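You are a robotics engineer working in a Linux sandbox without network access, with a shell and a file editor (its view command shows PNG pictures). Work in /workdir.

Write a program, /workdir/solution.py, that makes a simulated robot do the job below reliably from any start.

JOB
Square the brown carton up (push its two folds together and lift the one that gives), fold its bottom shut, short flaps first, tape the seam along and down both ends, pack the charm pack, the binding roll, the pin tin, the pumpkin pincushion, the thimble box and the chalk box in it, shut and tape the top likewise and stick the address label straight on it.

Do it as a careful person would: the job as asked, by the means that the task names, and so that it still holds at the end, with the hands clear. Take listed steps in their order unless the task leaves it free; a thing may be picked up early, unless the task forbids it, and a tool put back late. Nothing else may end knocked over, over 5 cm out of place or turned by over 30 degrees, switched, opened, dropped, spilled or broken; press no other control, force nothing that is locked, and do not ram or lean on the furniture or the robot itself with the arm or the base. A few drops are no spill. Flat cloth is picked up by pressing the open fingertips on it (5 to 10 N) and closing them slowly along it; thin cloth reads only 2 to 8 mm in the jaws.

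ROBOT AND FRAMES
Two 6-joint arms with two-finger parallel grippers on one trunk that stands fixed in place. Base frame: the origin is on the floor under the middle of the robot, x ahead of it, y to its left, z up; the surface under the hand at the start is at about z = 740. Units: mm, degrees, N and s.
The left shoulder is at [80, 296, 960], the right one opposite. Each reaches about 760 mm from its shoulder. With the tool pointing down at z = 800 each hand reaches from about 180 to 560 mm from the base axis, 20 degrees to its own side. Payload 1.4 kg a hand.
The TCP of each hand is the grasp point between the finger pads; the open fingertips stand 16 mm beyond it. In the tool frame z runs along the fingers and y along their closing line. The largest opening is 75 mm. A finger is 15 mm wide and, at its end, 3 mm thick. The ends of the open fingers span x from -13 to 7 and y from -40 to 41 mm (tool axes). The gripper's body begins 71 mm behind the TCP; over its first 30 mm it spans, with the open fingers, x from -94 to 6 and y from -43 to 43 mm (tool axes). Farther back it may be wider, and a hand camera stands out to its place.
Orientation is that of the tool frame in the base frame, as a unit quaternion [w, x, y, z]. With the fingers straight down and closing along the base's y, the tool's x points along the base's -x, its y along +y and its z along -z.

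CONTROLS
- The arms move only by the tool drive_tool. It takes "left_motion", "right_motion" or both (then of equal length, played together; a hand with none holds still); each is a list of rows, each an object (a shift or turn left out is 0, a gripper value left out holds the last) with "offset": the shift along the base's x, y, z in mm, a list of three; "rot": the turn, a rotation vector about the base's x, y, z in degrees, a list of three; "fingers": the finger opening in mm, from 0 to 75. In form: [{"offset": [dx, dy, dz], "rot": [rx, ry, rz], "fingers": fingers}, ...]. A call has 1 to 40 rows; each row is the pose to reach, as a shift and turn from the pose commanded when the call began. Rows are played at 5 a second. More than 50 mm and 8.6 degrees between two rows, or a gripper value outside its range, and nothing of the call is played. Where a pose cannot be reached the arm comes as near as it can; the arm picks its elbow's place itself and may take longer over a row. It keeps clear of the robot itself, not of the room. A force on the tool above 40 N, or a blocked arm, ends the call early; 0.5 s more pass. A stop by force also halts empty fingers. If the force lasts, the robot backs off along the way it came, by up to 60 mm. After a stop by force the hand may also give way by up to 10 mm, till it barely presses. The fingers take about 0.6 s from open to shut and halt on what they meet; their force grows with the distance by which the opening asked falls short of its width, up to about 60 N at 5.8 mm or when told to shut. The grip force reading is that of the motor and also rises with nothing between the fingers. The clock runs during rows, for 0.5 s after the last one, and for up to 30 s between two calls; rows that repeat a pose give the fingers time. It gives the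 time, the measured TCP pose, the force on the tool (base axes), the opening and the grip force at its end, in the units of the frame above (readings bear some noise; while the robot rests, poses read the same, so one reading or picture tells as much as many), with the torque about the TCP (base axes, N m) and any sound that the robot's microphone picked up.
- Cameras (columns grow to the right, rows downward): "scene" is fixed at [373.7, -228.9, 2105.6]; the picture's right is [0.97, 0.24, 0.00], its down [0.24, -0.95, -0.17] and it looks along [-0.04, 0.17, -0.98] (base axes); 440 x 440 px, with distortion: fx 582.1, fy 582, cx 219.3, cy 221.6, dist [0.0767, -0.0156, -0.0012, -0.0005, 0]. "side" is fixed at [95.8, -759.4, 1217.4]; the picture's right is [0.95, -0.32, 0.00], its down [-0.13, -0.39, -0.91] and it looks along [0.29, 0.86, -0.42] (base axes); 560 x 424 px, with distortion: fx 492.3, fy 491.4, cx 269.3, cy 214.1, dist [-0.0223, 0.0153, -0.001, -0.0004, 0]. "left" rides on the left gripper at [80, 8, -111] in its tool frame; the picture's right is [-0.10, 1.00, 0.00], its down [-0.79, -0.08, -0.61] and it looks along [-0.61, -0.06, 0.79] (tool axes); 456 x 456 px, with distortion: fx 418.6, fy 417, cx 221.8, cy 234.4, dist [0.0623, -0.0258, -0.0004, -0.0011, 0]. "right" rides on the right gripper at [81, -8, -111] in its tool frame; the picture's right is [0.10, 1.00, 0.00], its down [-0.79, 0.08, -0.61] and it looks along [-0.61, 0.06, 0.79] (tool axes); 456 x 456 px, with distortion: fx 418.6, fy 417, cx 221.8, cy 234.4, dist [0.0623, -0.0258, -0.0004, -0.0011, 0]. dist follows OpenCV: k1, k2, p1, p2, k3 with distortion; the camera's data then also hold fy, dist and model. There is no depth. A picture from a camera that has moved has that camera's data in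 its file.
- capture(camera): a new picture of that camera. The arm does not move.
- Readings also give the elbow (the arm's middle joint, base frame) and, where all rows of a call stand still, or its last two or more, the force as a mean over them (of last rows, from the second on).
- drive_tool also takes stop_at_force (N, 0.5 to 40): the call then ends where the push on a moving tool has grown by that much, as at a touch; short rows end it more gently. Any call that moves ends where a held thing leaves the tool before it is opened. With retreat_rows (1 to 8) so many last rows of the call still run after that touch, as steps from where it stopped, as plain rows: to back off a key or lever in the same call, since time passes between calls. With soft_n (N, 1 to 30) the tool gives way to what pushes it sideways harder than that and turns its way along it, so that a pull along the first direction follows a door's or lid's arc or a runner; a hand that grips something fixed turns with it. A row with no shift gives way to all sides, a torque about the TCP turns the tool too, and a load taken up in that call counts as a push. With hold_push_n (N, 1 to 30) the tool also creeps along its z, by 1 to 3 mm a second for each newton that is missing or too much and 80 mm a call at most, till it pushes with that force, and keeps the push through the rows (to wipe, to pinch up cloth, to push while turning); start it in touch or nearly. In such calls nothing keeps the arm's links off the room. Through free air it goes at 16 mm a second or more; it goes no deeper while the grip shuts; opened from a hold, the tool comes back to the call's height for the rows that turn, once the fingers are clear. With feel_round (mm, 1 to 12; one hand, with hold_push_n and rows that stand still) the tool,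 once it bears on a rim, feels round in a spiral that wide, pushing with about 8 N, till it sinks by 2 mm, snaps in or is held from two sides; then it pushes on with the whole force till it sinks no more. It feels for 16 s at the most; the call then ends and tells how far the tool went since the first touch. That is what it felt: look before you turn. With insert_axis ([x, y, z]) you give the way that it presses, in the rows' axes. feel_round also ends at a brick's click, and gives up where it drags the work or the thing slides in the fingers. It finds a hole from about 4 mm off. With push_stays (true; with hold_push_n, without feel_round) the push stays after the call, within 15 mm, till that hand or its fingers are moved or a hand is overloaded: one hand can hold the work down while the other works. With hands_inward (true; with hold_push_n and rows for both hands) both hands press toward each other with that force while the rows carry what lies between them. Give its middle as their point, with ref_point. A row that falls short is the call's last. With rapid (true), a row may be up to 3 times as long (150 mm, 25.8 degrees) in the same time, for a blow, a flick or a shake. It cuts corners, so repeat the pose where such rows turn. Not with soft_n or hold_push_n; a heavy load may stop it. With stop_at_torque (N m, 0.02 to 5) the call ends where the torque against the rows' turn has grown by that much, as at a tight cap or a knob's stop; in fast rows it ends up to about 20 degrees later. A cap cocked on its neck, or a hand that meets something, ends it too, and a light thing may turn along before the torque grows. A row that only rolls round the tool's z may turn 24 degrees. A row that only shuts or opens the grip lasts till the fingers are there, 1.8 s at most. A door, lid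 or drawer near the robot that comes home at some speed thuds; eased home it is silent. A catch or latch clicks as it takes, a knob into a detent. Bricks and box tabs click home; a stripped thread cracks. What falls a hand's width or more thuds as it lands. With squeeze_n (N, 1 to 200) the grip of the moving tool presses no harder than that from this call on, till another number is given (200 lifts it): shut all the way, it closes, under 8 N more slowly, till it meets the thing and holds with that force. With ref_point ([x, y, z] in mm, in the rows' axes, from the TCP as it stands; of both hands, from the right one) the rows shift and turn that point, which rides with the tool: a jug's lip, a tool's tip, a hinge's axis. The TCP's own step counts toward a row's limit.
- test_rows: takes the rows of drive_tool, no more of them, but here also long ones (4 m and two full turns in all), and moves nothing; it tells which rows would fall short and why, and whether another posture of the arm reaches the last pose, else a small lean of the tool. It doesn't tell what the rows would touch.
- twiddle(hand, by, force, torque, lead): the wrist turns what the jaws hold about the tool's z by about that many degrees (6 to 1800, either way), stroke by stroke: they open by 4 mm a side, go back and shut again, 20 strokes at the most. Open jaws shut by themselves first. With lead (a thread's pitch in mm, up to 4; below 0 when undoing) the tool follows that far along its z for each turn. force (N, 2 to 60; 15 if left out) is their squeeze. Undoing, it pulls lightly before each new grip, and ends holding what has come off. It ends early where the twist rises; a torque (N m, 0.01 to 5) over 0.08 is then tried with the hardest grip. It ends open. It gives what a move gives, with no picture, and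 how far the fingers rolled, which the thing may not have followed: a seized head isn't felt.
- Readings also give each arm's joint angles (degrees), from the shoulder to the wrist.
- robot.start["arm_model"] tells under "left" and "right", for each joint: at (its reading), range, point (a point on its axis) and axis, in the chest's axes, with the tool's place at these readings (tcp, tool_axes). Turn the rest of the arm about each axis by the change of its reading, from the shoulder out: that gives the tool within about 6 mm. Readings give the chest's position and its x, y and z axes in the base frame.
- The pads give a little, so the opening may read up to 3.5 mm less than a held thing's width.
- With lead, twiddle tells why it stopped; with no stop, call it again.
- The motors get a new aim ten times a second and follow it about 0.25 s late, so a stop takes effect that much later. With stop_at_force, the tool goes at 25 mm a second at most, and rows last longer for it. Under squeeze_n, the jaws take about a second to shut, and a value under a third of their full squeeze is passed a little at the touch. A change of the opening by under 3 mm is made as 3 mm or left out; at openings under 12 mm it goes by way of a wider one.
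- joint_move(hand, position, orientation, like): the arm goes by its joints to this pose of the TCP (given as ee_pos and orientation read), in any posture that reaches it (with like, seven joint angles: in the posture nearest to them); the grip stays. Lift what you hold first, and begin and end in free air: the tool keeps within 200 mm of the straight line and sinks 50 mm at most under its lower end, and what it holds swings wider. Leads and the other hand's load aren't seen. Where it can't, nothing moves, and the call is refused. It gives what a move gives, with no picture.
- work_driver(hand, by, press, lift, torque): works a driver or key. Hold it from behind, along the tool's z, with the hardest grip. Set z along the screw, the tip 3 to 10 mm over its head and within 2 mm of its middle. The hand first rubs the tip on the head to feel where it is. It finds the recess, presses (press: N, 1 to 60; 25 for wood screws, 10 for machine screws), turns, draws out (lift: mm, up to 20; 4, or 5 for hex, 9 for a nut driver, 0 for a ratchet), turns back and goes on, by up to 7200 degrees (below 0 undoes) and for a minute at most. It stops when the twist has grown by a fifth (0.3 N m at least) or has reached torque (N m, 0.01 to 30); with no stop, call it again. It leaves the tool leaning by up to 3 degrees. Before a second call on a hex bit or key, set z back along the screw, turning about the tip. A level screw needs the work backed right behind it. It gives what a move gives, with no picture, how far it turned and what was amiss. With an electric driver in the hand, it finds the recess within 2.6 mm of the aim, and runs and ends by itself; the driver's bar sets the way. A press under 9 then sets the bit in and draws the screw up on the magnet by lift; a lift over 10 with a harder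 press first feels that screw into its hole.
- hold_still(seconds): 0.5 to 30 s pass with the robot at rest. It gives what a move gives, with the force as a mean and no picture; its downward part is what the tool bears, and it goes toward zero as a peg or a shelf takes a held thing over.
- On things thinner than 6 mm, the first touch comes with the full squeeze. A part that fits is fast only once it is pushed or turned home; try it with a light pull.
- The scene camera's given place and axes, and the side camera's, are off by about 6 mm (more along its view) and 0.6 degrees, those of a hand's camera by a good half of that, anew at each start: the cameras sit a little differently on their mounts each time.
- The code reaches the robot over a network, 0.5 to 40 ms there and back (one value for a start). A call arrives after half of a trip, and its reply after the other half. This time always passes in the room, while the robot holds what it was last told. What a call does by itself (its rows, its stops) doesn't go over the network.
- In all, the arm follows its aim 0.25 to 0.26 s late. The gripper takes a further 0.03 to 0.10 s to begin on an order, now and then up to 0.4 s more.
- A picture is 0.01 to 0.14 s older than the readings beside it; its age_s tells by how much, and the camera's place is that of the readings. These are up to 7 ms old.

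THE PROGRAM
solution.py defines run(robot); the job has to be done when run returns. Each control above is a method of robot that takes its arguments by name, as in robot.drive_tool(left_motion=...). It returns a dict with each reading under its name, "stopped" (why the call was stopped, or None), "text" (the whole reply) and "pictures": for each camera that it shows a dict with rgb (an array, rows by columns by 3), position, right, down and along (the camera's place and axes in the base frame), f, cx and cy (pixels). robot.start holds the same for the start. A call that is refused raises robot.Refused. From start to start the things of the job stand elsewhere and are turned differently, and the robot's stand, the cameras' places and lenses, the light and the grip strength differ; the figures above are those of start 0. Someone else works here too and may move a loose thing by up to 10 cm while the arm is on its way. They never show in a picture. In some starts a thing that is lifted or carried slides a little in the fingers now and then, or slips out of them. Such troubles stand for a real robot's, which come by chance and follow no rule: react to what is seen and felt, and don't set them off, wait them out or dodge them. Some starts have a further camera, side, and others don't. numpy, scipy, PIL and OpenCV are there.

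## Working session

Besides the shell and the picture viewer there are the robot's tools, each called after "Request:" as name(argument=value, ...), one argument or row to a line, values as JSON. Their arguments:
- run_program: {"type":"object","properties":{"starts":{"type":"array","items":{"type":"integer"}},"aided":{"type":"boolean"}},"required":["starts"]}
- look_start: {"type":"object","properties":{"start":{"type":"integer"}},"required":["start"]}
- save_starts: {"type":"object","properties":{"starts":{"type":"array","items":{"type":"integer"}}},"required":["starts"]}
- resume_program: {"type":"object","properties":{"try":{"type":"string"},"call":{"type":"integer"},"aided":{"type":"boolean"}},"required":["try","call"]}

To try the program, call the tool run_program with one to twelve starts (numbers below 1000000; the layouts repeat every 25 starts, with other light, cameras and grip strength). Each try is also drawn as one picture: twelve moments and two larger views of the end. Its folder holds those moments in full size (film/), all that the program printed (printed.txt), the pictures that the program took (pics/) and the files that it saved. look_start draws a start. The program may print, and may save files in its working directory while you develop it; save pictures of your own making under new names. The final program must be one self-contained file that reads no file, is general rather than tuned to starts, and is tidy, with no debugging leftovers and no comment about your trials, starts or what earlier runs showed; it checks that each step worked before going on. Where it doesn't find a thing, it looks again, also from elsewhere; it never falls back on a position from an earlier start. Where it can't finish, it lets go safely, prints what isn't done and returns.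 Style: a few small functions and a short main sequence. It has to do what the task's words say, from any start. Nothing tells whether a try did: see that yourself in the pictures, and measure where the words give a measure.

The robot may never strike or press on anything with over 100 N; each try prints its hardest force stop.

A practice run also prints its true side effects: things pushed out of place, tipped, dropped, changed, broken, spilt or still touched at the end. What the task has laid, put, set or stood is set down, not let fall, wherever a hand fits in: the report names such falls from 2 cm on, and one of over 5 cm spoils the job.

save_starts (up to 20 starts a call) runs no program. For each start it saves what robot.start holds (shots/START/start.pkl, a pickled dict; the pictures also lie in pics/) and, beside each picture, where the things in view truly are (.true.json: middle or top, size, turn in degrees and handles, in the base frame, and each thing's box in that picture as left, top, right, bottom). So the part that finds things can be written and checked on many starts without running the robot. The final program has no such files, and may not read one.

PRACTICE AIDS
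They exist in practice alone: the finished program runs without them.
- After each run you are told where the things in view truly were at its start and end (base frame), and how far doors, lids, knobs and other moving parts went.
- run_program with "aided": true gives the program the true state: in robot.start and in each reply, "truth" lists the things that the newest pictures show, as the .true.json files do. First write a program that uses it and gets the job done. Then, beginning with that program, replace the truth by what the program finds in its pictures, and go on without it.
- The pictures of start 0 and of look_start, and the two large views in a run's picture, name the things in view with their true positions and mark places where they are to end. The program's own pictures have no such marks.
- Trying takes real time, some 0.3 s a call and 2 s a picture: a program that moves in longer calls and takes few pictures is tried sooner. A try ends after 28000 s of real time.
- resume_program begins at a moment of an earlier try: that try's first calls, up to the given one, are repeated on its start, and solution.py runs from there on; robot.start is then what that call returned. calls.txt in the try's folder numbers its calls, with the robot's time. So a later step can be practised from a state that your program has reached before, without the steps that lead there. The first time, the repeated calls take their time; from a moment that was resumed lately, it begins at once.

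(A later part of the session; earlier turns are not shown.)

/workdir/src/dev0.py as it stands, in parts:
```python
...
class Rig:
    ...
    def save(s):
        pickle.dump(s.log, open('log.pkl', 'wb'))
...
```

View /workdir/runs/113_start249/film.png

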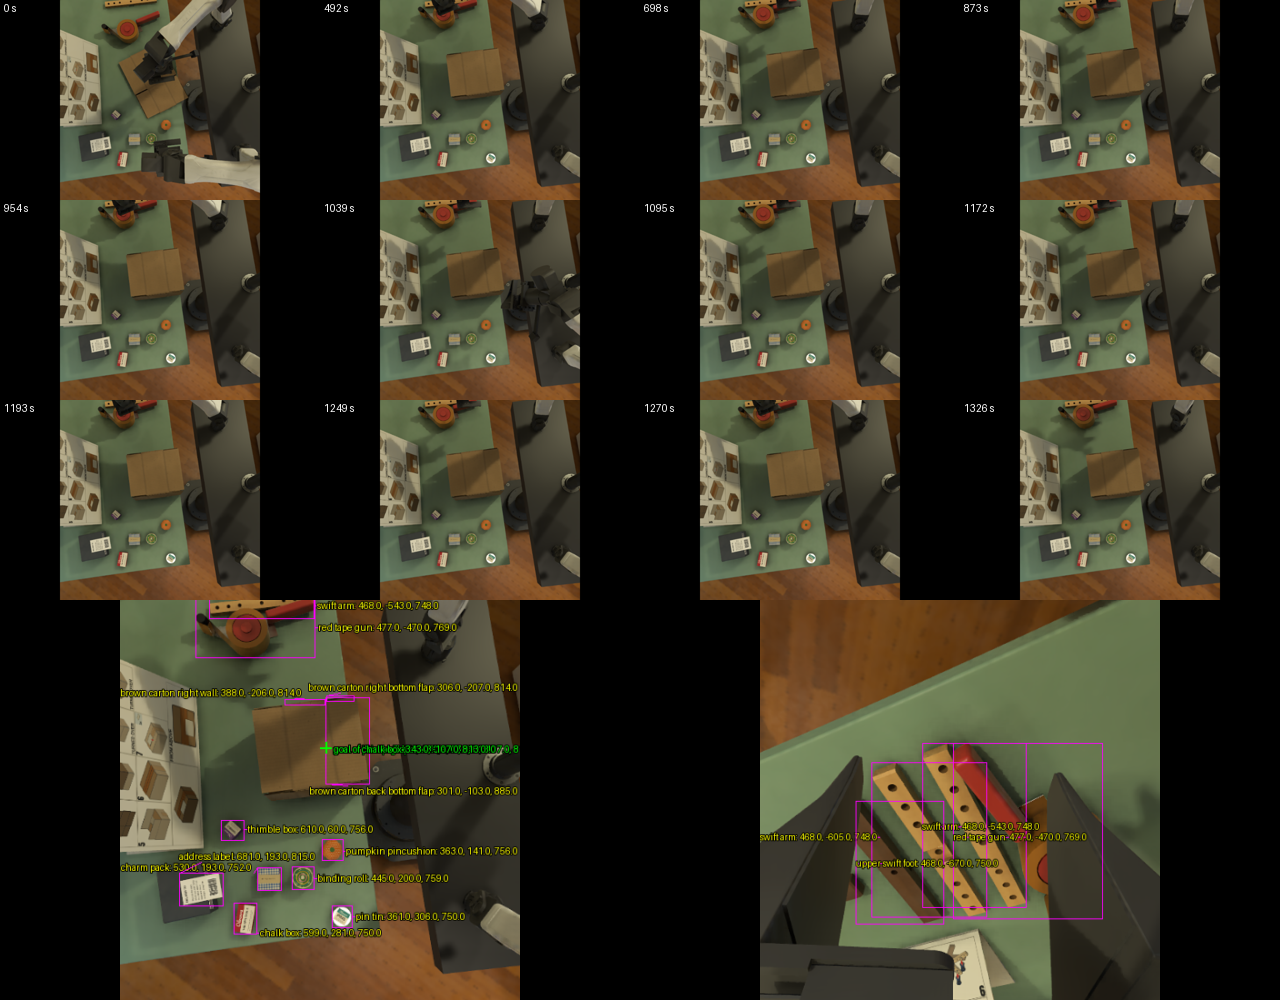

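```bash
cd /workdir && cat src/things.py; ls runs/113_start249/pics | grep png | tr '\n' ' ' | cut -c1-1800
```

```text
# ---------------------------------------------------------------- the things on the table

RED = like((1.1, 0.1, 0), (0.62, 0.3, 9))
SLATE = like((0.11, 0.3, -0.8), (0.13, 0.22, 1.0))
WHITE = like((0.17, 0.17, 0.65), (0.17, 0.25, 0.7))
PALETTE = dict(table=(0, 0.02, -0.1), teal=(-0.36, 0.06, -0.1), green=(0, -0.45, -0.3), grey=(0.12, 0.23, -0.1),
               white=(0.19, 0.13, 0.5), tan=(0.28, -0.14, 0), purple=(0.46, 0.58, -0.8), pink=(0.5, 0.11, 0),
               orange=(0.66, -0.46, -0.2), red=(1.15, 0.14, -0.9))
REACH = np.any([np.linalg.norm((GRID - shoulder(hand))[..., :2], axis=2) < 800 for hand in SIDE], axis=0)
ROUND = np.array([(cos(a), sin(a), z) for z in (-1, 1) for a in range(0, 360, 30)])
SQUARE = np.tile(CUBE, (3, 1))
PLUMP = np.array([(r * cos(a), r * sin(a), z) for r, z in ((0.65, -1), (1, -0.5), (1, 0.25), (0.6, 0.85)) for a in range(0, 360, 30)])
GOODS = {  # form, size, and the percentages of its colours
    "pumpkin pincushion": (PLUMP, (51, 51, 32), dict(orange=92, green=4, tan=4)),
    "chalk box": (CUBE, (66, 42, 20), dict(white=54, pink=23, red=23)),
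    "thimble box": (CUBE, (36, 36, 32), dict(purple=40, white=38, grey=14, table=8)),
    "binding roll": (ROUND, (52, 52, 38), dict(green=44, tan=40, table=13, white=3)),
    "charm pack": (CUBE, (55, 55, 24), dict(tan=48, grey=31, white=21)),
    "pin tin": (ROUND, (50, 50, 21), dict(white=48, table=21, grey=19, teal=12))}


def placed(numbers):
    """The frame on the table at an x, a y and a yaw."""
    return upright((*numbers[:2], TABLE), numbers[2])


def part(form, centre, size):
    return form * np.array(size) / 2 + centre


def rigid(*parts):
    """The shape of a thing that is made of these convex parts."""
    return lambda numbers: placed(numbers) * np.array(parts)


FLAT = rigid(part(CUBE, (0, 70, 3), (242, 200, 6)), part(CUBE, (0, -70, 10), (242, 200, 5)), part(CUBE, (0, 0, 4), (234, 338, 6)))
GUN = rigid(part(SQUARE, (-90.5, -17, 29), (127, 22, 30)), part(ROUND, (34, 10, 54), (72, 72, 2)))
LABEL = rigid(part(CUBE, (0, 0, 75), (90, 56, 0.4)))
BULK = dict(  # the centres and sizes of the blocks that each thing fills
    carton=[((0, 0, 6), (242, 340, 12))],
    gun=[((-90, -17, 29), (128, 24, 30)), ((34, 10, 29), (108, 80, 58)), ((34, 10, 29), (80, 108, 58)), ((117, -22, 28), (76, 82, 56))],
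    label=[((37.5, 0, 38), (118, 120, 76)), ((0, 0, 75), (100, 66, 12))],
    **{name: [(size[2] / 2 * Z, size)] for name, (_, size, _) in GOODS.items()})


def bulk(name, frame):
    return [Block(frame * Pose(centre), size) for centre, size in BULK[name]]


def note(g, name, frame):
    g.frames[name], g.things[name] = frame, bulk(name, frame)
    return frame


def solids(blocks):
    return [block.corners for block in blocks]


def filled(colours):
    """The tone of anything but bare table, with each edge halfway up its blur."""
    apart = np.linalg.norm((colours - np.float32((0, 0.01, -0.1))) / np.float32((0.085, 0.16, 1.6)), axis=2)
    tones = np.clip(2.5 * (apart / np.maximum(1, 0.42 * cv2.dilate(apart, disc(3))) - 1), -1, 1)
    return cv2.morphologyEx(tones, cv2.MORPH_CLOSE, disc(2))


def card(colours):
    """The tone of brown card, from its dark inside to its grey sheen."""
    red, blue, light = np.moveaxis(colours, -1, 0)
    return np.minimum(3 - np.abs(red + 0.45 * blue - 0.32) / 0.06, 3.6 - 20 * blue - 5 * light.clip(0.2, None)).clip(-1, 1)


def likeness(views, mix, height, radius, hidden):
    """For each place on the table, how well the colours round it match a mix, up to 1."""
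    shares = 1e-3
    for view in views:
        colours = view.sample(view.colours, GRID + height * Z).reshape(-1, 3)
        nearest = cdist(colours, list(PALETTE.values()), "sqeuclidean", w=(1, 1, 0.02)).argmin(1).reshape(GRID.shape[:2])
        shares = shares + np.eye(len(PALETTE))[nearest] * view.shows(GRID + height * Z, hidden)[..., None]
    shares = np.abs(cv2.filter2D(shares, -1, disc(radius // 4)))
    return np.sqrt(shares / shares.sum(2, keepdims=True)) @ np.sqrt([mix.get(colour, 0) / 100 for colour in PALETTE])


def ever(views, tone):
    """The places on the table that some picture shows in a tone."""
    return np.any([view.sample(view.free & (tone(view.colours) > 0), GRID) > 0.5 for view in views], axis=0)


def patches(places):
    """The connected patches of a map, less its specks, the largest first."""
    count, numbers = cv2.connectedComponents(cv2.morphologyEx(np.uint8(places), cv2.MORPH_OPEN, disc(2)))
    return sorted((numbers == number for number in range(1, count)), key=np.sum, reverse=True)


def map_clutter(g, views, bare):
    """Notes whatever else stands on the table; what is large and white is a leaning board."""
    g.things["clutter"], g.things["boards"], white = [], [], ever(views, WHITE)
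    seen = np.any([view.shows(GRID, solids(g.blocks() + BODY[2:3]), 4) > 0.99 for view in views], axis=0)
    for lump in patches(seen & ~bare & (clearance(g, g.blocks()) > 10)):
        if white[lump].sum() > 500 + 0.5 * lump.sum():
            foot = patches(lump & (np.cumsum(lump, 0) < 8))[0]
            centre, size, yaw = cv2.minAreaRect(np.float32(GRID[foot][:, :2]))
            face = placed((*centre, wrap(yaw + 90 * np.argmin(size), 180))) * Pose(-min(size) / 2 * X, rotmat(30 * Y))
            g.things["boards"].append(Block(face * Pose((31, 0, 150)), (64, max(size) + 6, 310)))
        else:
            for band in np.array_split(GRID[lump], 1 + lump.sum() // 800):
                centre, size, yaw = cv2.minAreaRect(np.float32(band[:, :2]))
                g.things["clutter"].append(Block(placed((*centre, yaw)) + 20 * Z, (*size, 40)))


def find(g, views, name, tone, shape, height, yaws, within=True, least=0.2):
    """The x, y and yaw of a thing, and its contrast there; that is 0 if the pictures do not show it."""
    hidden = solids(g.blocks(name, "clutter"))
    numbers, rating = spot(views, tone, shape, height, yaws, hidden, g.table & REACH & within)
    for spread, grain in ((10, 1.2), (4, 0.6)):
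        numbers, contrast = fit(views, tone, shape, numbers, spread * vec(1, 1, 1.5 * (len(yaws) > 1)), hidden, grain)
    log(name, numbers, "%.2f %.2f" % (rating, contrast))
    return numbers, contrast * (rating > least and contrast > 0.15)


def find_flat(g, views):
    """The frame of the flat carton, with y toward the fold where its short panel lies on top."""
    numbers, contrast = find(g, views, "carton", card, FLAT, 8, range(-90, 90, 6))
    if contrast:
        slots = placed(numbers) * np.array([[(x, y + across, 10) for x in (-105, -85, -65, 65, 85, 105) for y in (30, -30)]
                                            for across in range(-7, 8)])
        darkness = 0
        for view in views:
            light = view.sample(view.colours[..., 2], slots)
            darkness += (np.median(light, 0) - light.min(0)) * (view.shows(slots, ()).min(0) > 0.99)
        return note(g, "carton", placed(numbers + 180 * Z * darkness.reshape(-1, 2).sum(0).argmax()))


def find_gun(g, views):
    """The frame of the tape gun, with x from its handle to its roller."""
    numbers, contrast = find(g, views, "gun", RED, GUN, 48, range(0, 360, 8))
    if contrast:
        return note(g, "gun", placed(numbers))


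def find_label(g, views):
    """The frame under the label, with x from its free end onto the feeder."""
    likely = likeness(views, dict(grey=50, white=50), 75, 50, solids(g.blocks("label", "clutter"))) > 0.75
    numbers, contrast = find(g, views, "label", WHITE, LABEL, 75, range(0, 180, 8), likely, 0.45)
    if contrast:
        ends = placed(numbers) * np.array([[(x, y, 75) for x in (70, -70)] for y in range(-50, 51, 10)])
        slate = sum(view.sample(SLATE(view.colours) * view.free, ends).sum(0) for view in views)
        return note(g, "label", placed(numbers + 180 * Z * slate.argmax()))


def find_lying(g, views, name, tipping, within, least):
    """The contrast and the frame of a good that is tipped by a rotation vector."""
    form, size, _ = GOODS[name]
    middle, R = size[2] / 2 * Z, rotmat(tipping)
    height = abs(R[2] @ size) / 2
    rest = Pose(height * Z - R @ middle, R)
    yaws = range(0, 180, 10) if form is CUBE or tipping.any() else (0,)
    numbers, contrast = find(g, views, name, filled, rigid(rest * part(form, middle, size)), height, yaws, within, least)
    return contrast * (1 - norm(tipping) / 600), placed(numbers) * rest


def find_good(g, views, name):
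    """The frame under one of the goods. One that has been handled may have fallen on another side, of other colours."""
    form, size, mix = GOODS[name]
    likely = likeness(views, mix, 16, 26, solids(g.blocks(*GOODS, "clutter"))) * (g.table & REACH)
    finds = [find_lying(g, views, name, 0 * Z, likely > max(0.85, likely.max() - 0.03), 0.2)]
    if name in g.homes and finds[0][0] < 0.4:
        tippings = [0 * Z] + [90 * axis for axis, height in ((X, size[1]), (Y, size[0])) if height > 1.2 * size[2]]
        near = (clearance(g, g.blocks(name)) > 10) & (away(g.things[name][0].pose.p) < 250)
        finds += [find_lying(g, views, name, tipping, near, 0.3) for tipping in tippings[:2 + (form is CUBE)]]
    contrast, frame = max(finds, key=lambda pair: pair[0])
    if contrast:
        return note(g, name, frame)


FINDERS = dict(carton=find_flat, gun=find_gun, label=find_label, **{name: functools.partial(find_good, name=name) for name in GOODS})


def take_stock(g, views):
    """Maps the table and notes the frames of all things, with None for those that the pictures do not show."""
    bare = ever(views, lambda colours: -filled(colours))
    wide = np.uint8(sum(patch for patch in patches(bare) if patch.sum() > 500))
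    g.table = cv2.fillConvexPoly(wide, cv2.convexHull(cv2.findNonZero(wide)), 1)
    g.frames = {name: finder(g, views) for name, finder in FINDERS.items()}
    map_clutter(g, views, bare)


def locate(g, name):
    """Looks for a thing where it was last seen, then from other sides and all over the table; gives its frame."""
    brink = GRID[g.table > 0][:, 0].min()
    last = np.mean(solids(g.things[name]), (0, 1)) if name in g.things else vec(brink + 200, 0, TABLE)
    nearer, views = min(SIDE, key=lambda hand: norm(last - shoulder(hand))), []
    for point, turn in [(last, 0), (last, 40), *((vec(brink + 200, y, TABLE), 0) for y in (200, -100, -450))]:
        views += look(g, point, SIDE if views or name == "carton" else [nearer], turn)
        frame = FINDERS[name](g, views)
        if frame is not None:
            return frame
    raise Failed(f"the {name} is not to be seen")


def notice_moves(g, views):
    """Finds the loose things anew where the pictures show bare table in their place."""
    for name in ("gun", "label", *GOODS):
        if name in g.things and g.frames[name] and not packed(g, name):
            block, hidden = g.things[name][0], solids(g.blocks(name, "clutter"))
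            points = block.pose * (0.5 * ROUND * block.half)[None]
            if sum((view.shows(points, hidden) * view.sample(filled(view.colours), points)).mean() for view in views) < -0.3:
                log("MOVED", name)
                g.frames[name] = FINDERS[name](g, views)


def on_table(g, points):
    i, j = np.int32((points - GRID[0, 0])[:, :2].T / 4 + 0.5)
    return g.table[i.clip(0, len(GRID) - 1), j.clip(0, GRID.shape[1] - 1)].all()


def clearance(g, blocks, brink=0):
    """For each place, the mm to the nearest block, or to so far beyond the table's edge."""
    free = cv2.dilate(g.table, disc(brink // 4))
    for solid in solids(blocks):
        cv2.fillConvexPoly(free, cv2.convexHull(np.int32((solid - GRID[0, 0])[:, 1::-1] / 4 + 0.5)), 0)
    return 4 * cv2.distanceTransform(free, cv2.DIST_L2, 5)


def away(point):
    """For each place, the mm along the table to a point."""
    return np.linalg.norm(GRID[..., :2] - point[:2], axis=2)


def bare_place(g, hand):
    """Brings a hand over a place where it sees nothing on the table; gives its pose with the fingertips down there."""
    for _ in range(4):
        handy = np.minimum(clearance(g, g.blocks()), 60) - np.abs(away(shoulder(hand)) - 390) / 6 - np.abs(GRID[..., 1]) / 20
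        place = GRID.reshape(-1, 3)[handy.argmax()]
        pose, _ = best((tip(place, R) for R in attitudes(hand, place, (10, 25, 40))), lambda p: [room(g.arms[hand], p, 0, g.blocks())])
        travel(g, hand, pose * Pose(-75 * Z))
        log("bare", place, "%.2f" % ever([View(g, hand)], filled)[away(place) < 32].mean())
        if ever([View(g, hand)], filled)[away(place) < 32].mean() < 0.06:
            return pose
        g.things["clutter"].append(Block(Pose(place), (80, 80, 80)))
    raise Failed("there is no bare place on the table")


def touch_table(g, hand):
    """Sets a hand's fingertips on the table; gives the arm and its joint angles there."""
    arm, pose = g.arms[hand], bare_place(g, hand)
    g.grip(**{hand: 0})
    g.move(**{hand: pose + 20 * Z})
    hanging = arm.lag[2]
    for depth in range(-10, 40, 5):
        g.move(speed=25, **{hand: pose + -depth * Z})
        if arm.lag[2] < hanging - 12:
            touch = arm, arm.q
            g.move(**{hand: pose + 100 * Z})
            travel(g, hand, PARK[hand], 75)
            return touch
    raise Failed(f"the {hand} hand does not feel the table")


def get_ready(g):
    """Calibrates the arms and the cameras, and finds the things."""
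    views = survey(g)
    pairs = matches(views)
    calibrate(g, views, pairs)
    take_stock(g, views)
    g.play({hand: [(PARK[hand], 0 * Z)] for hand in SIDE})
    calibrate(g, views, pairs, [touch_table(g, hand) for hand in SIDE])
    take_stock(g, views)
    for name in ("gun", "label"):
        if not g.frames[name]:
            locate(g, name)
000_left.png 000_right.png 000_scene.png 000_side.png 002_scene.png 005_left.png 008_right.png 011_left.png 013_right.png 017_left.png 019_right.png 023_left.png 025_right.png 029_left.png 031_right.png 035_left.png 037_right.png 041_left.png 043_right.png 047_left.png 049_right.png 054_left.png 070_right.png 087_left.png 090_right.png 091_scene.png 097_scene.png 099_left.png 101_right.png 110_left.png 114_right.png 115_scene.png 121_scene.png 123_left.png 125_right.png 134_left.png 138_right.png 139_scene.png 144_scene.png 146_right.png 148_scene.png 150_right.png 165_left.png 168_right.png 169_scene.png 174_scene.png 176_left.png 178_right.png 190_left.png 194_right.png 195_scene.png 200_scene.png 202_left.png 204_right.png 217_right.png 218_scene.png 233_left.png 236_right.png 237_scene.png 241_scene.png 243_right.png 252_right.png 253_scene.png 256_scene.png 258_right.png 267_right.png 268_scene.png 271_scene.png 273_right.png 282_right.png 283_scene.png 286_scene.png 288_right.png 303_left.png 306_right.png 307_scene.png 310_right.png 311_scene.png 315_scene.png 317_right.png 326_right.png 327_scene.png 330_scene.png 332_right.png 341_right.png 342_scene.png 345_scene.png 347_right.png 356_right.png 357_scene.png 360_scene.png 362_right.png 376_left.png 380_right.png 381_scene.png 384_right.png 385_scene.png 389_scene.png 391_right.png 400_right.png 401_scene.png 404_scene.png 406_right.png 415_right.png 416_scene.png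 419_scene.png 421_right.png 430_right.png 431_scene.png 434_scene.png 436_right.png 450_left.png 453_right.png 454_scene.png 457_right.png 458_scene.png 462_scene.png 464_right.png 473_right.png 474_scene.png 477_scene.png 479_right.png 488_right.png 489_scene.png 492_scene.png 494_right.png 503_right.png 504_scene.png 507_scene.png 509_right.png 523_
```

```bash
cd /workdir && cat src/plan.py; cat src/dev.py; cat exp/go; cat mk
```

```text
# ---------------------------------------------------------------- keeping clear

CUBE = np.array(list(itertools.product((-1, 1), repeat=3)))


class Block:
    """A box-shaped obstacle."""

    def __init__(self, pose, size):
        self.pose, self.half = pose, np.asarray(size, float) / 2

    @property
    def corners(self):
        return self.pose * (CUBE * self.half)


def upright(p, yaw=0.0):
    return Pose(p, rotmat(yaw * Z))


def tip(p, R):
    """The tool pose with these axes whose fingertips are at p."""
    return Pose(p - 16 * R[:, 2], R)


def attitudes(hand, p, leans=(10, 22, 34, 46, 58, 68), turns=range(-90, 91, 30), rolls=range(-100, 101, 25)):
    """Tool axes to choose from at a point: leaning away from the shoulder, turned to either side, and rolled."""
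    out = heading(p - shoulder(hand))
    return [rotmat((out + t) * Z) @ rotmat(-a * Y) @ rotmat((r - t) * Z) @ DOWN for a in leans for t in turns for r in rolls]


def sticks(R, normal):
    """Whether fingertips with these axes meet a face with their pads; the rest of a finger is slippery."""
    x, y, z = normal @ R
    return abs(x) < -0.9 * z and abs(y) < sin(55)


@functools.cache
def gripper_balls(width):
    """Balls (x, y, z, radius) that fill the gripper in tool axes, the fingertips first."""
    finger = ((16, 2, (-5, 4)), (0, 4.5, (-19, -8, 2)), (-18, 7.5, (-32, -16, -1)),
              (-34, 10, (-52, -28, -4)), (-52, 12, (-84, -58, -32, -6)))
    balls = [(x, s * (width / 2 + r), z, r) for z, r, xs in finger for x in xs for s in (1, -1)]
    balls += [(x, y, -68, 13) for x in (-82, -57, -32, -7) for y in (-31, 0, 31)]
    balls += [(-44, 0, z, 31) for z in (-95, -120, -145, -170)]
    return np.array(balls + [(x, 0, -117, 8) for x in (0, 20, 40, 60)] + [(88, 0, -113, 22)], float)


def lowest(pose, width):
    """The height of the gripper's lowest point."""
    balls = gripper_balls(round(width))
    return ((pose * balls[:, :3])[:, 2] - balls[:, 3]).min()


def arm_balls(arm, pose, width):
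    """Balls that fill the gripper, the wrist and the arm, and last what it holds."""
    s, q = SIDE[arm.name], joints(arm.name, pose)[0]
    out = vec(cos(q[0]), -s * sin(q[0]), 0)
    pitch = q[1:4].sum() - 90
    ahead, above = out * cos(pitch) - Z * sin(pitch), out * sin(pitch) + Z * cos(pitch)
    wrist = pose * vec(-44, 0, -166.3)
    root = shoulder(arm.name) + 20 * out
    elbow = root + 264 * (out * sin(q[1]) + Z * cos(q[1]))
    shares = np.array([[0], [0.2], [0.4], [0.6], [0.8]])
    links = np.vstack([wrist + 40 * above, wrist + 80 * above, wrist - 37 * ahead,
                       (wrist - 74 * ahead) * (1 - shares) + elbow * shares, elbow * (1 - shares) + root * shares])
    balls = gripper_balls(round(width))
    return (np.vstack([pose * balls[:, :3], links, pose * arm.held[:, :3]]),
            np.concatenate([balls[:, 3], [38] * 8, [72], [38] * 4, arm.held[:, 3]]))


def distances(points, blocks):
    """Signed distance from each point to the nearest block."""
    p, R, half = (np.array(a) for a in zip(*((b.pose.p, b.pose.R, b.half) for b in blocks)))
    d = np.abs((points - p[:, None]) @ R) - half[:, None]
    return (np.linalg.norm(np.maximum(d, 0), axis=2) + np.minimum(d.max(2), 0)).min(0)


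def lining(blocks):
    """Balls (x, y, z, radius) that line the sides of some lying blocks."""
    balls = []
    for block in blocks:
        radius = max(10, block.half.min())
        xs, ys = (np.linspace(-1, 1, 1 + math.ceil(half / radius)) for half in block.half[:2])
        centres = block.pose * ([(x, y, 0) for x in xs for y in ys if 1 in (abs(x), abs(y))] * (block.half - radius))
        balls.append(np.insert(centres, 3, radius, 1))
    return np.vstack(balls)


def apart(blocks, others):
    """The gap between two sets of blocks."""
    balls = lining(blocks)
    return (distances(balls[:, :3], others) - balls[:, 3]).min()


def between(one, other):
    """The gap between two sets of balls."""
    return (cdist(one[0], other[0]) - one[1][:, None] - other[1]).min()


BODY = [Block(Pose(p), size) for p, size in (((55, 300, 930), (115, 115, 140)), ((55, -300, 930), (115, 115, 140)),
                                             ((40, 0, 845), (260, 860, 80)), ((-55, 0, 1300), (80, 80, 900)))]


def off_body(arm, q):
    """The gap between the robot's body and a hand or its wrist at these motor angles."""
    points, radii = arm_balls(arm, forward(arm.name, q)[0], arm.width)
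    return (distances(points[:56], BODY) - radii[:56]).min()


def gap(arm, pose, width, blocks, touched=(), other=None):
    """The millimetres that an arm keeps from everything; its fingertips may meet the table and what is touched."""
    points, radii = balls = arm_balls(arm, pose, width)
    gaps = [(points[10:, 2] - radii[10:]).min() + 8 - TABLE]
    if (distances(points[:56], BODY) - radii[:56]).min() < 45:
        gaps.append(off_body(arm, arm.angles(pose)))
    if blocks:
        gaps.append((distances(points, blocks) - radii).min())
    if touched:
        gaps.append((distances(points[16:], touched) - radii[16:]).min())
    if other:
        gaps.append(between(balls, other) - 10)
    return min(gaps)


def room(arm, pose, *surroundings):
    """The least that a pose leaves to spare, in degrees of a joint or in millimetres."""
    margin = arm.margin(pose)
    return margin - 50 if margin < 0 else min(margin, gap(arm, pose, *surroundings))


def route(hand, start, end, spare):
    """Joint angles that lead from start to end and keep clear, grown as a tree from either end."""
    ends = [(q, spare(q) - 2) for q in (start, end)]

    def free(a, b):
        steps = np.linspace(a, b, 2 + int(np.abs(b - a).max() / 2))
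        return all(spare(q) >= min(20, *(least + norm(q - e) / 2 for e, least in ends)) for q in steps[::-1])

    if free(start, end):
        return [start, end]
    trees, rng = ([[start]], [[end]]), np.random.default_rng(0)
    for k in range(3000):
        mine, theirs = trees[k % 2], trees[1 - k % 2]
        way = mine[int(len(mine) * rng.random() ** 2)]
        q = np.clip(way[-1] + rng.normal(0, 1, 6) * rng.uniform(5, 30), LIMITS[:, 0] + 8, LIMITS[:, 1] - 8)
        if k % 4 < 2:
            q = joints(hand, forward(hand, way[-1])[0] + (rng.normal(0, 0.6, 3) + Z) * rng.uniform(10, 70))[0].clip(*LIMITS.T)
        if free(way[-1], q):
            mine.append(way + [q])
            near = min(theirs, key=lambda w: norm(w[-1] - q))
            if free(q, near[-1]):
                return (mine[-1] + near[::-1])[::-1 if k % 2 else 1]
    raise Failed("no free way for the arm")


def partner(g, hand):
    """The balls of the other arm, unless it can make way."""
    other = g.arms[OTHER[hand]]
    return None if other.idle else arm_balls(other, other.pose, other.width)


def travel(g, hand, goal, width=None):
    """Takes a hand to a pose, clear of everything, and sets its fingers."""
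    arm, other, blocks = g.arms[hand], g.arms[OTHER[hand]], g.blocks()
    start, end = arm.angles(arm.goal), arm.angles(goal)
    if width is not None and width < arm.width - 5:
        g.grip(**{hand: width})
    arm.idle, balls = False, arm_balls(other, other.pose, other.width)
    if other.idle and min(between(arm_balls(arm, arm.true(q), 75), balls) for q in np.linspace(start, end, 12)) < 50:
        park(g, other.name)
        balls = arm_balls(other, other.pose, other.width)

    def spare(q):
        pose = forward(hand, q)[0]
        sound = norm(joints(hand, pose)[0] - q) < 1 and norm((pose * vec(-44, 0, -166) - shoulder(hand))[:2]) > 70
        return gap(arm, arm.true(q), max(arm.width, width or 0), blocks, (), balls) if sound else -np.inf

    if arm.margin(goal) < -5 or spare(end) < -5:
        raise Failed(f"the {hand} hand cannot get to {np.round(goal.p)}")
    g.play({hand: [(arm.true(q), 0 * Z) for q in route(hand, start, end, spare)[1:]]}, None if width is None else {hand: width})
    if arm.astray:
        g.settle(arm)


def best(options, rate):
    """The option whose worst rating is highest, and that rating; rate yields an option's ratings one by one."""
    winner, record = None, -np.inf
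    for option in options:
        worst = np.inf
        for rating in rate(option):
            worst = min(worst, rating)
            if worst <= record:
                break
        else:
            winner, record = option, worst
    return winner, record


PARK = {hand: Pose((230, 480 * s, 990), rotmat(30 * s * Z) @ DOWN) for hand, s in SIDE.items()}


def park(g, *hands):
    for hand in hands or SIDE:
        if g.arms[hand].goal.gap(PARK[hand])[0] > 20:
            travel(g, hand, PARK[hand])
        g.arms[hand].idle = True

import pickle, re, base64, io, time, zlib
np.set_printoptions(precision=1, suppress=True, linewidth=200)
TRIES = 3; RESUME = None; ARMS = False
class DEV:
    n = 0; g = None; T = {}; views = []; said = []; f = None
def log(*a):
    print(re.sub(r'\[ +', '[', re.sub(' +', ' ', ' '.join('%.1f' % x if isinstance(x, float) else str(x) for x in a))), file=DEV.f, flush=True)
class _Pk(pickle.Pickler):
    def persistent_id(s, o):
        if type(o).__name__ in ('Pose', 'Block', 'View', 'Carton', 'Good', 'Floor', 'Arm', 'Spot') and not isinstance(o, type): return (type(o).__name__, dict(o.__dict__))
class _Up(pickle.Unpickler):
    def persistent_load(s, i):
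        o = globals()[i[0]].__new__(globals()[i[0]]); o.__dict__.update(i[1]); return o
def dumps(o): b = io.BytesIO(); _Pk(b).dump(o); return b.getvalue()
def loads(b): return _Up(io.BytesIO(b)).load()
def keep(g):
    pickle.dump((DEV.n, zlib.compress(dumps(({h: dict(a.__dict__) for h, a in g.arms.items()}, {k: v for k, v in g.__dict__.items() if k not in ('robot', 'arms', 'left', 'right', 'reply', 'views')})))), DEV.st); DEV.st.flush()
class Taped:
    def __init__(s, robot): s.r = robot
    def __getattr__(s, k):
        f = getattr(s.r, k)
        if k in ('start', 'Refused'): return f
        def call(**kw):
            keep(DEV.g) if DEV.g else 0
            r = f(**kw); DEV.n += 1
            DEV.last = {t['name']: t for t in r.get('truth', [])} if k == 'capture' else {}; DEV.T.update(DEV.last); DEV.seen = {n: (t, i) for n, (t, i) in getattr(DEV, 'seen', {}).items() if i > DEV.n - 7}; DEV.seen.update({n: (t, DEV.n) for n, t in DEV.last.items()}); DEV.fresh = {n: t for n, (t, i) in DEV.seen.items()}
            odd = [l for l in r['text'].split('\n') if not l.startswith(('t:', 'left_', 'right_', 'chest', 'left joints', 'right joints', 'taken', 'truth', 'stops so'))]
            if odd or r['stopped']: log('  #%d' % DEV.n, k, r['stopped'], odd)
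            return r
        return call
_rig, _view = Rig.__init__, View.__init__
def _rig2(g, robot):
    DEV.f = open('log.txt', 'w'); DEV.st = open('states.bin', 'wb'); DEV.vf = open('views.bin', 'wb')
    _rig(g, Taped(robot)); DEV.g = g
    if RESUME:
        DEV.n = RESUME[0]
        arms, rest = loads(zlib.decompress(base64.b64decode(RESUME[1])))
        for h, d in arms.items(): g.arms[h].__dict__.update(d)
        g.__dict__.update(rest)
def _view2(v, g, name):
    _view(v, g, name); v.truth = DEV.last; v.n = DEV.n
    pickle.dump(dumps(v), DEV.vf); DEV.vf.flush()
Rig.__init__, View.__init__ = _rig2, _view2
def side(g):
    if 'side' in g.robot.start['pictures'] or RESUME:
        try: g.robot.capture(camera='side')
        except g.robot.Refused: pass
def state(g, tag='', pic=False, show=('brown carton',)):
    if pic: side(g)
    o = []
    for n, t in sorted(DEV.T.items()):
        if 'now' in t: o.append(''.join(w[0] for w in n.split()[2:]).upper()[:2] + '=%d' % t['now'])
        elif n in show: o.append('%s%s y%d t%d' % (n.split()[-1], np.array(t['centre'], int), t['yaw'], t['tilt']))
    a = ' | '.join('%s %s e%s F%s w%.0f' % (h[0], np.round(m.pose * m.point).astype(int), np.round(-m.lag).astype(int), np.round(g.reply[h + '_wrist_force']).astype(int), m.width) for h, m in g.arms.items() if m.goal.gap(PARK[h])[0] > 30)
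    log('#%d' % DEV.n, tag, a if ARMS else '', ' '.join(x for x in o if x not in DEV.said and not x.endswith(('=0', '=1')))); DEV.said = o
def _off(c):
    m = c.rim * (-51 * Z); W = [t['centre'] for n, t in DEV.fresh.items() if n == 'brown carton' or n.endswith('wall')]
    B = np.array([b.pose.p for b in c.blocks()[::3]]); e = [B[cdist([w], B).argmin()] - w for w in W]
    t = DEV.fresh.get('brown carton'); y = heading(c.rim.R[:, 1])
    return '%s yaw %.0f err %s %s' % (np.round(m), y - 90, np.mean(e, 0) if e else '', '%.1f' % wrap(y - t['yaw'], 180) if t else '')
GREEN = {n: vec(-0.13, -0.33, 4.66) for n in ('scene', 'left', 'right')}; View.greens = Rig.greens = GREEN
DEV.off = _off; DEV.fresh = {}

def steps(g, first=0, last=99, tries=True):
    for n, s in list(enumerate([s for v in JOB.values() for s in v] + [(return_gun,), (park,)]))[first:last + 1]:
        if not tries: s[0](g, *s[1:])
        elif not attempt(g, *s): break
#!/bin/bash
# exp/go 'statements' [@RUN_START:CALL]
cd /workdir; cat > exp/cur.py <<F

def run(robot):
    g = Rig(robot)
    try: $1
    except Failed as e: log('FAILED', e); side(g)
    log('END', DEV.n); keep(g)
F
./mk exp/cur.py $2
#!/usr/bin/env python3
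# mk files... [@run:call]   (dev build);  mk final
import sys,pickle,base64,glob,os,py_compile,re
os.chdir('/workdir')
fs=[a for a in sys.argv[1:] if a[0]!='@' and a!='final']
core=[f'src/{n}.py' for n in 'base plan sight things carton tape goods main'.split() if os.path.exists(f'src/{n}.py')]
if 'final' in sys.argv:
    s=''.join(l for f in core for l in open(f) if not re.match(r'\s*(log|state|side)\(',l))
else: s=''.join(open(f).read() for f in core+['src/dev.py']+fs)
for a in sys.argv[1:]:
    if a[0]=='@':
        r,c,*k=a[1:].split(':'); d=glob.glob(f'runs/{r}*')[0] if '_' not in r else f'runs/{r.replace("_","_start")}'; f=open(d+'/states.bin','rb'); S={}
        try:
            while 1: n,b=pickle.load(f); S[n]=b
        except EOFError: pass
        s+='\nRESUME = (%s, %r)\n'%(c,base64.b64encode(S[int((k or [c])[0])])); print(d)
open('solution.py','w').write(s); py_compile.compile('solution.py',doraise=True)
```

```bash
cd /workdir && python3 - <<'E'
from PIL import Image
d='runs/113_start249/pics/'
n=['000_scene','195_scene','217_right','218_scene','243_right','252_right','253_scene','267_right']
im=Image.new('RGB',(456*4,456*2))
for k,f in enumerate(n): im.paste(Image.open(d+f+'.png'),(456*(k%4),456*(k//4)))
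im.save('v/a.png')
E
cat runs/113_start241/printed.txt; ls runs/113_start241/pics | grep png | tr '\n' ' ' | tail -c 900; tail -3 runs/113_start241/calls.txt
```

```text
Trouble: a move ended early: stopped in row 7 (right hand): the held thing left the tool; the commanded pose is now the measured one
Trouble: a move ended early: stopped in row 6 (right hand): the held thing left the tool; the commanded pose is now the measured one
Trouble: a move ended early: stopped in row 8 (left hand): the held thing left the tool; the commanded pose is now the measured one
Trouble: the pin tin is not to be seen
Trouble: the pin tin is not to be seen
Trouble: the pin tin is not to be seen
Trouble: the pin tin is not to be seen
Not done: pack the pin tin; pack the pumpkin pincushion; pack the thimble box; pack the chalk box; fold the top shut; tape the top; stick the label on
ene.png 596_left.png 599_right.png 600_scene.png 604_left.png 607_right.png 608_scene.png 611_right.png 612_scene.png 624_left.png 627_right.png 628_scene.png 631_left.png 632_scene.png 635_left.png 639_right.png 640_scene.png 643_left.png 646_right.png 647_scene.png 651_left.png 654_right.png 655_scene.png 658_right.png 659_scene.png 671_left.png 674_right.png 675_scene.png 678_left.png 679_scene.png 682_left.png 686_right.png 687_scene.png 690_left.png 693_right.png 694_scene.png 698_left.png 701_right.png 702_scene.png 705_right.png 706_scene.png 718_left.png 721_right.png 722_scene.png 725_left.png 726_scene.png 729_left.png 733_right.png 734_scene.png 737_left.png 740_right.png 741_scene.png 745_left.png 748_right.png 749_scene.png 752_right.png 753_scene.png 765_left.png 768_right.png 769_scene.png 772_right.png 773_scene.png 777_scene.png 779_right.png 792_right.png 793_scene.png 753 1592.5 s capture
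754 1592.5 s capture
755 1595.1 s drive_tool
```

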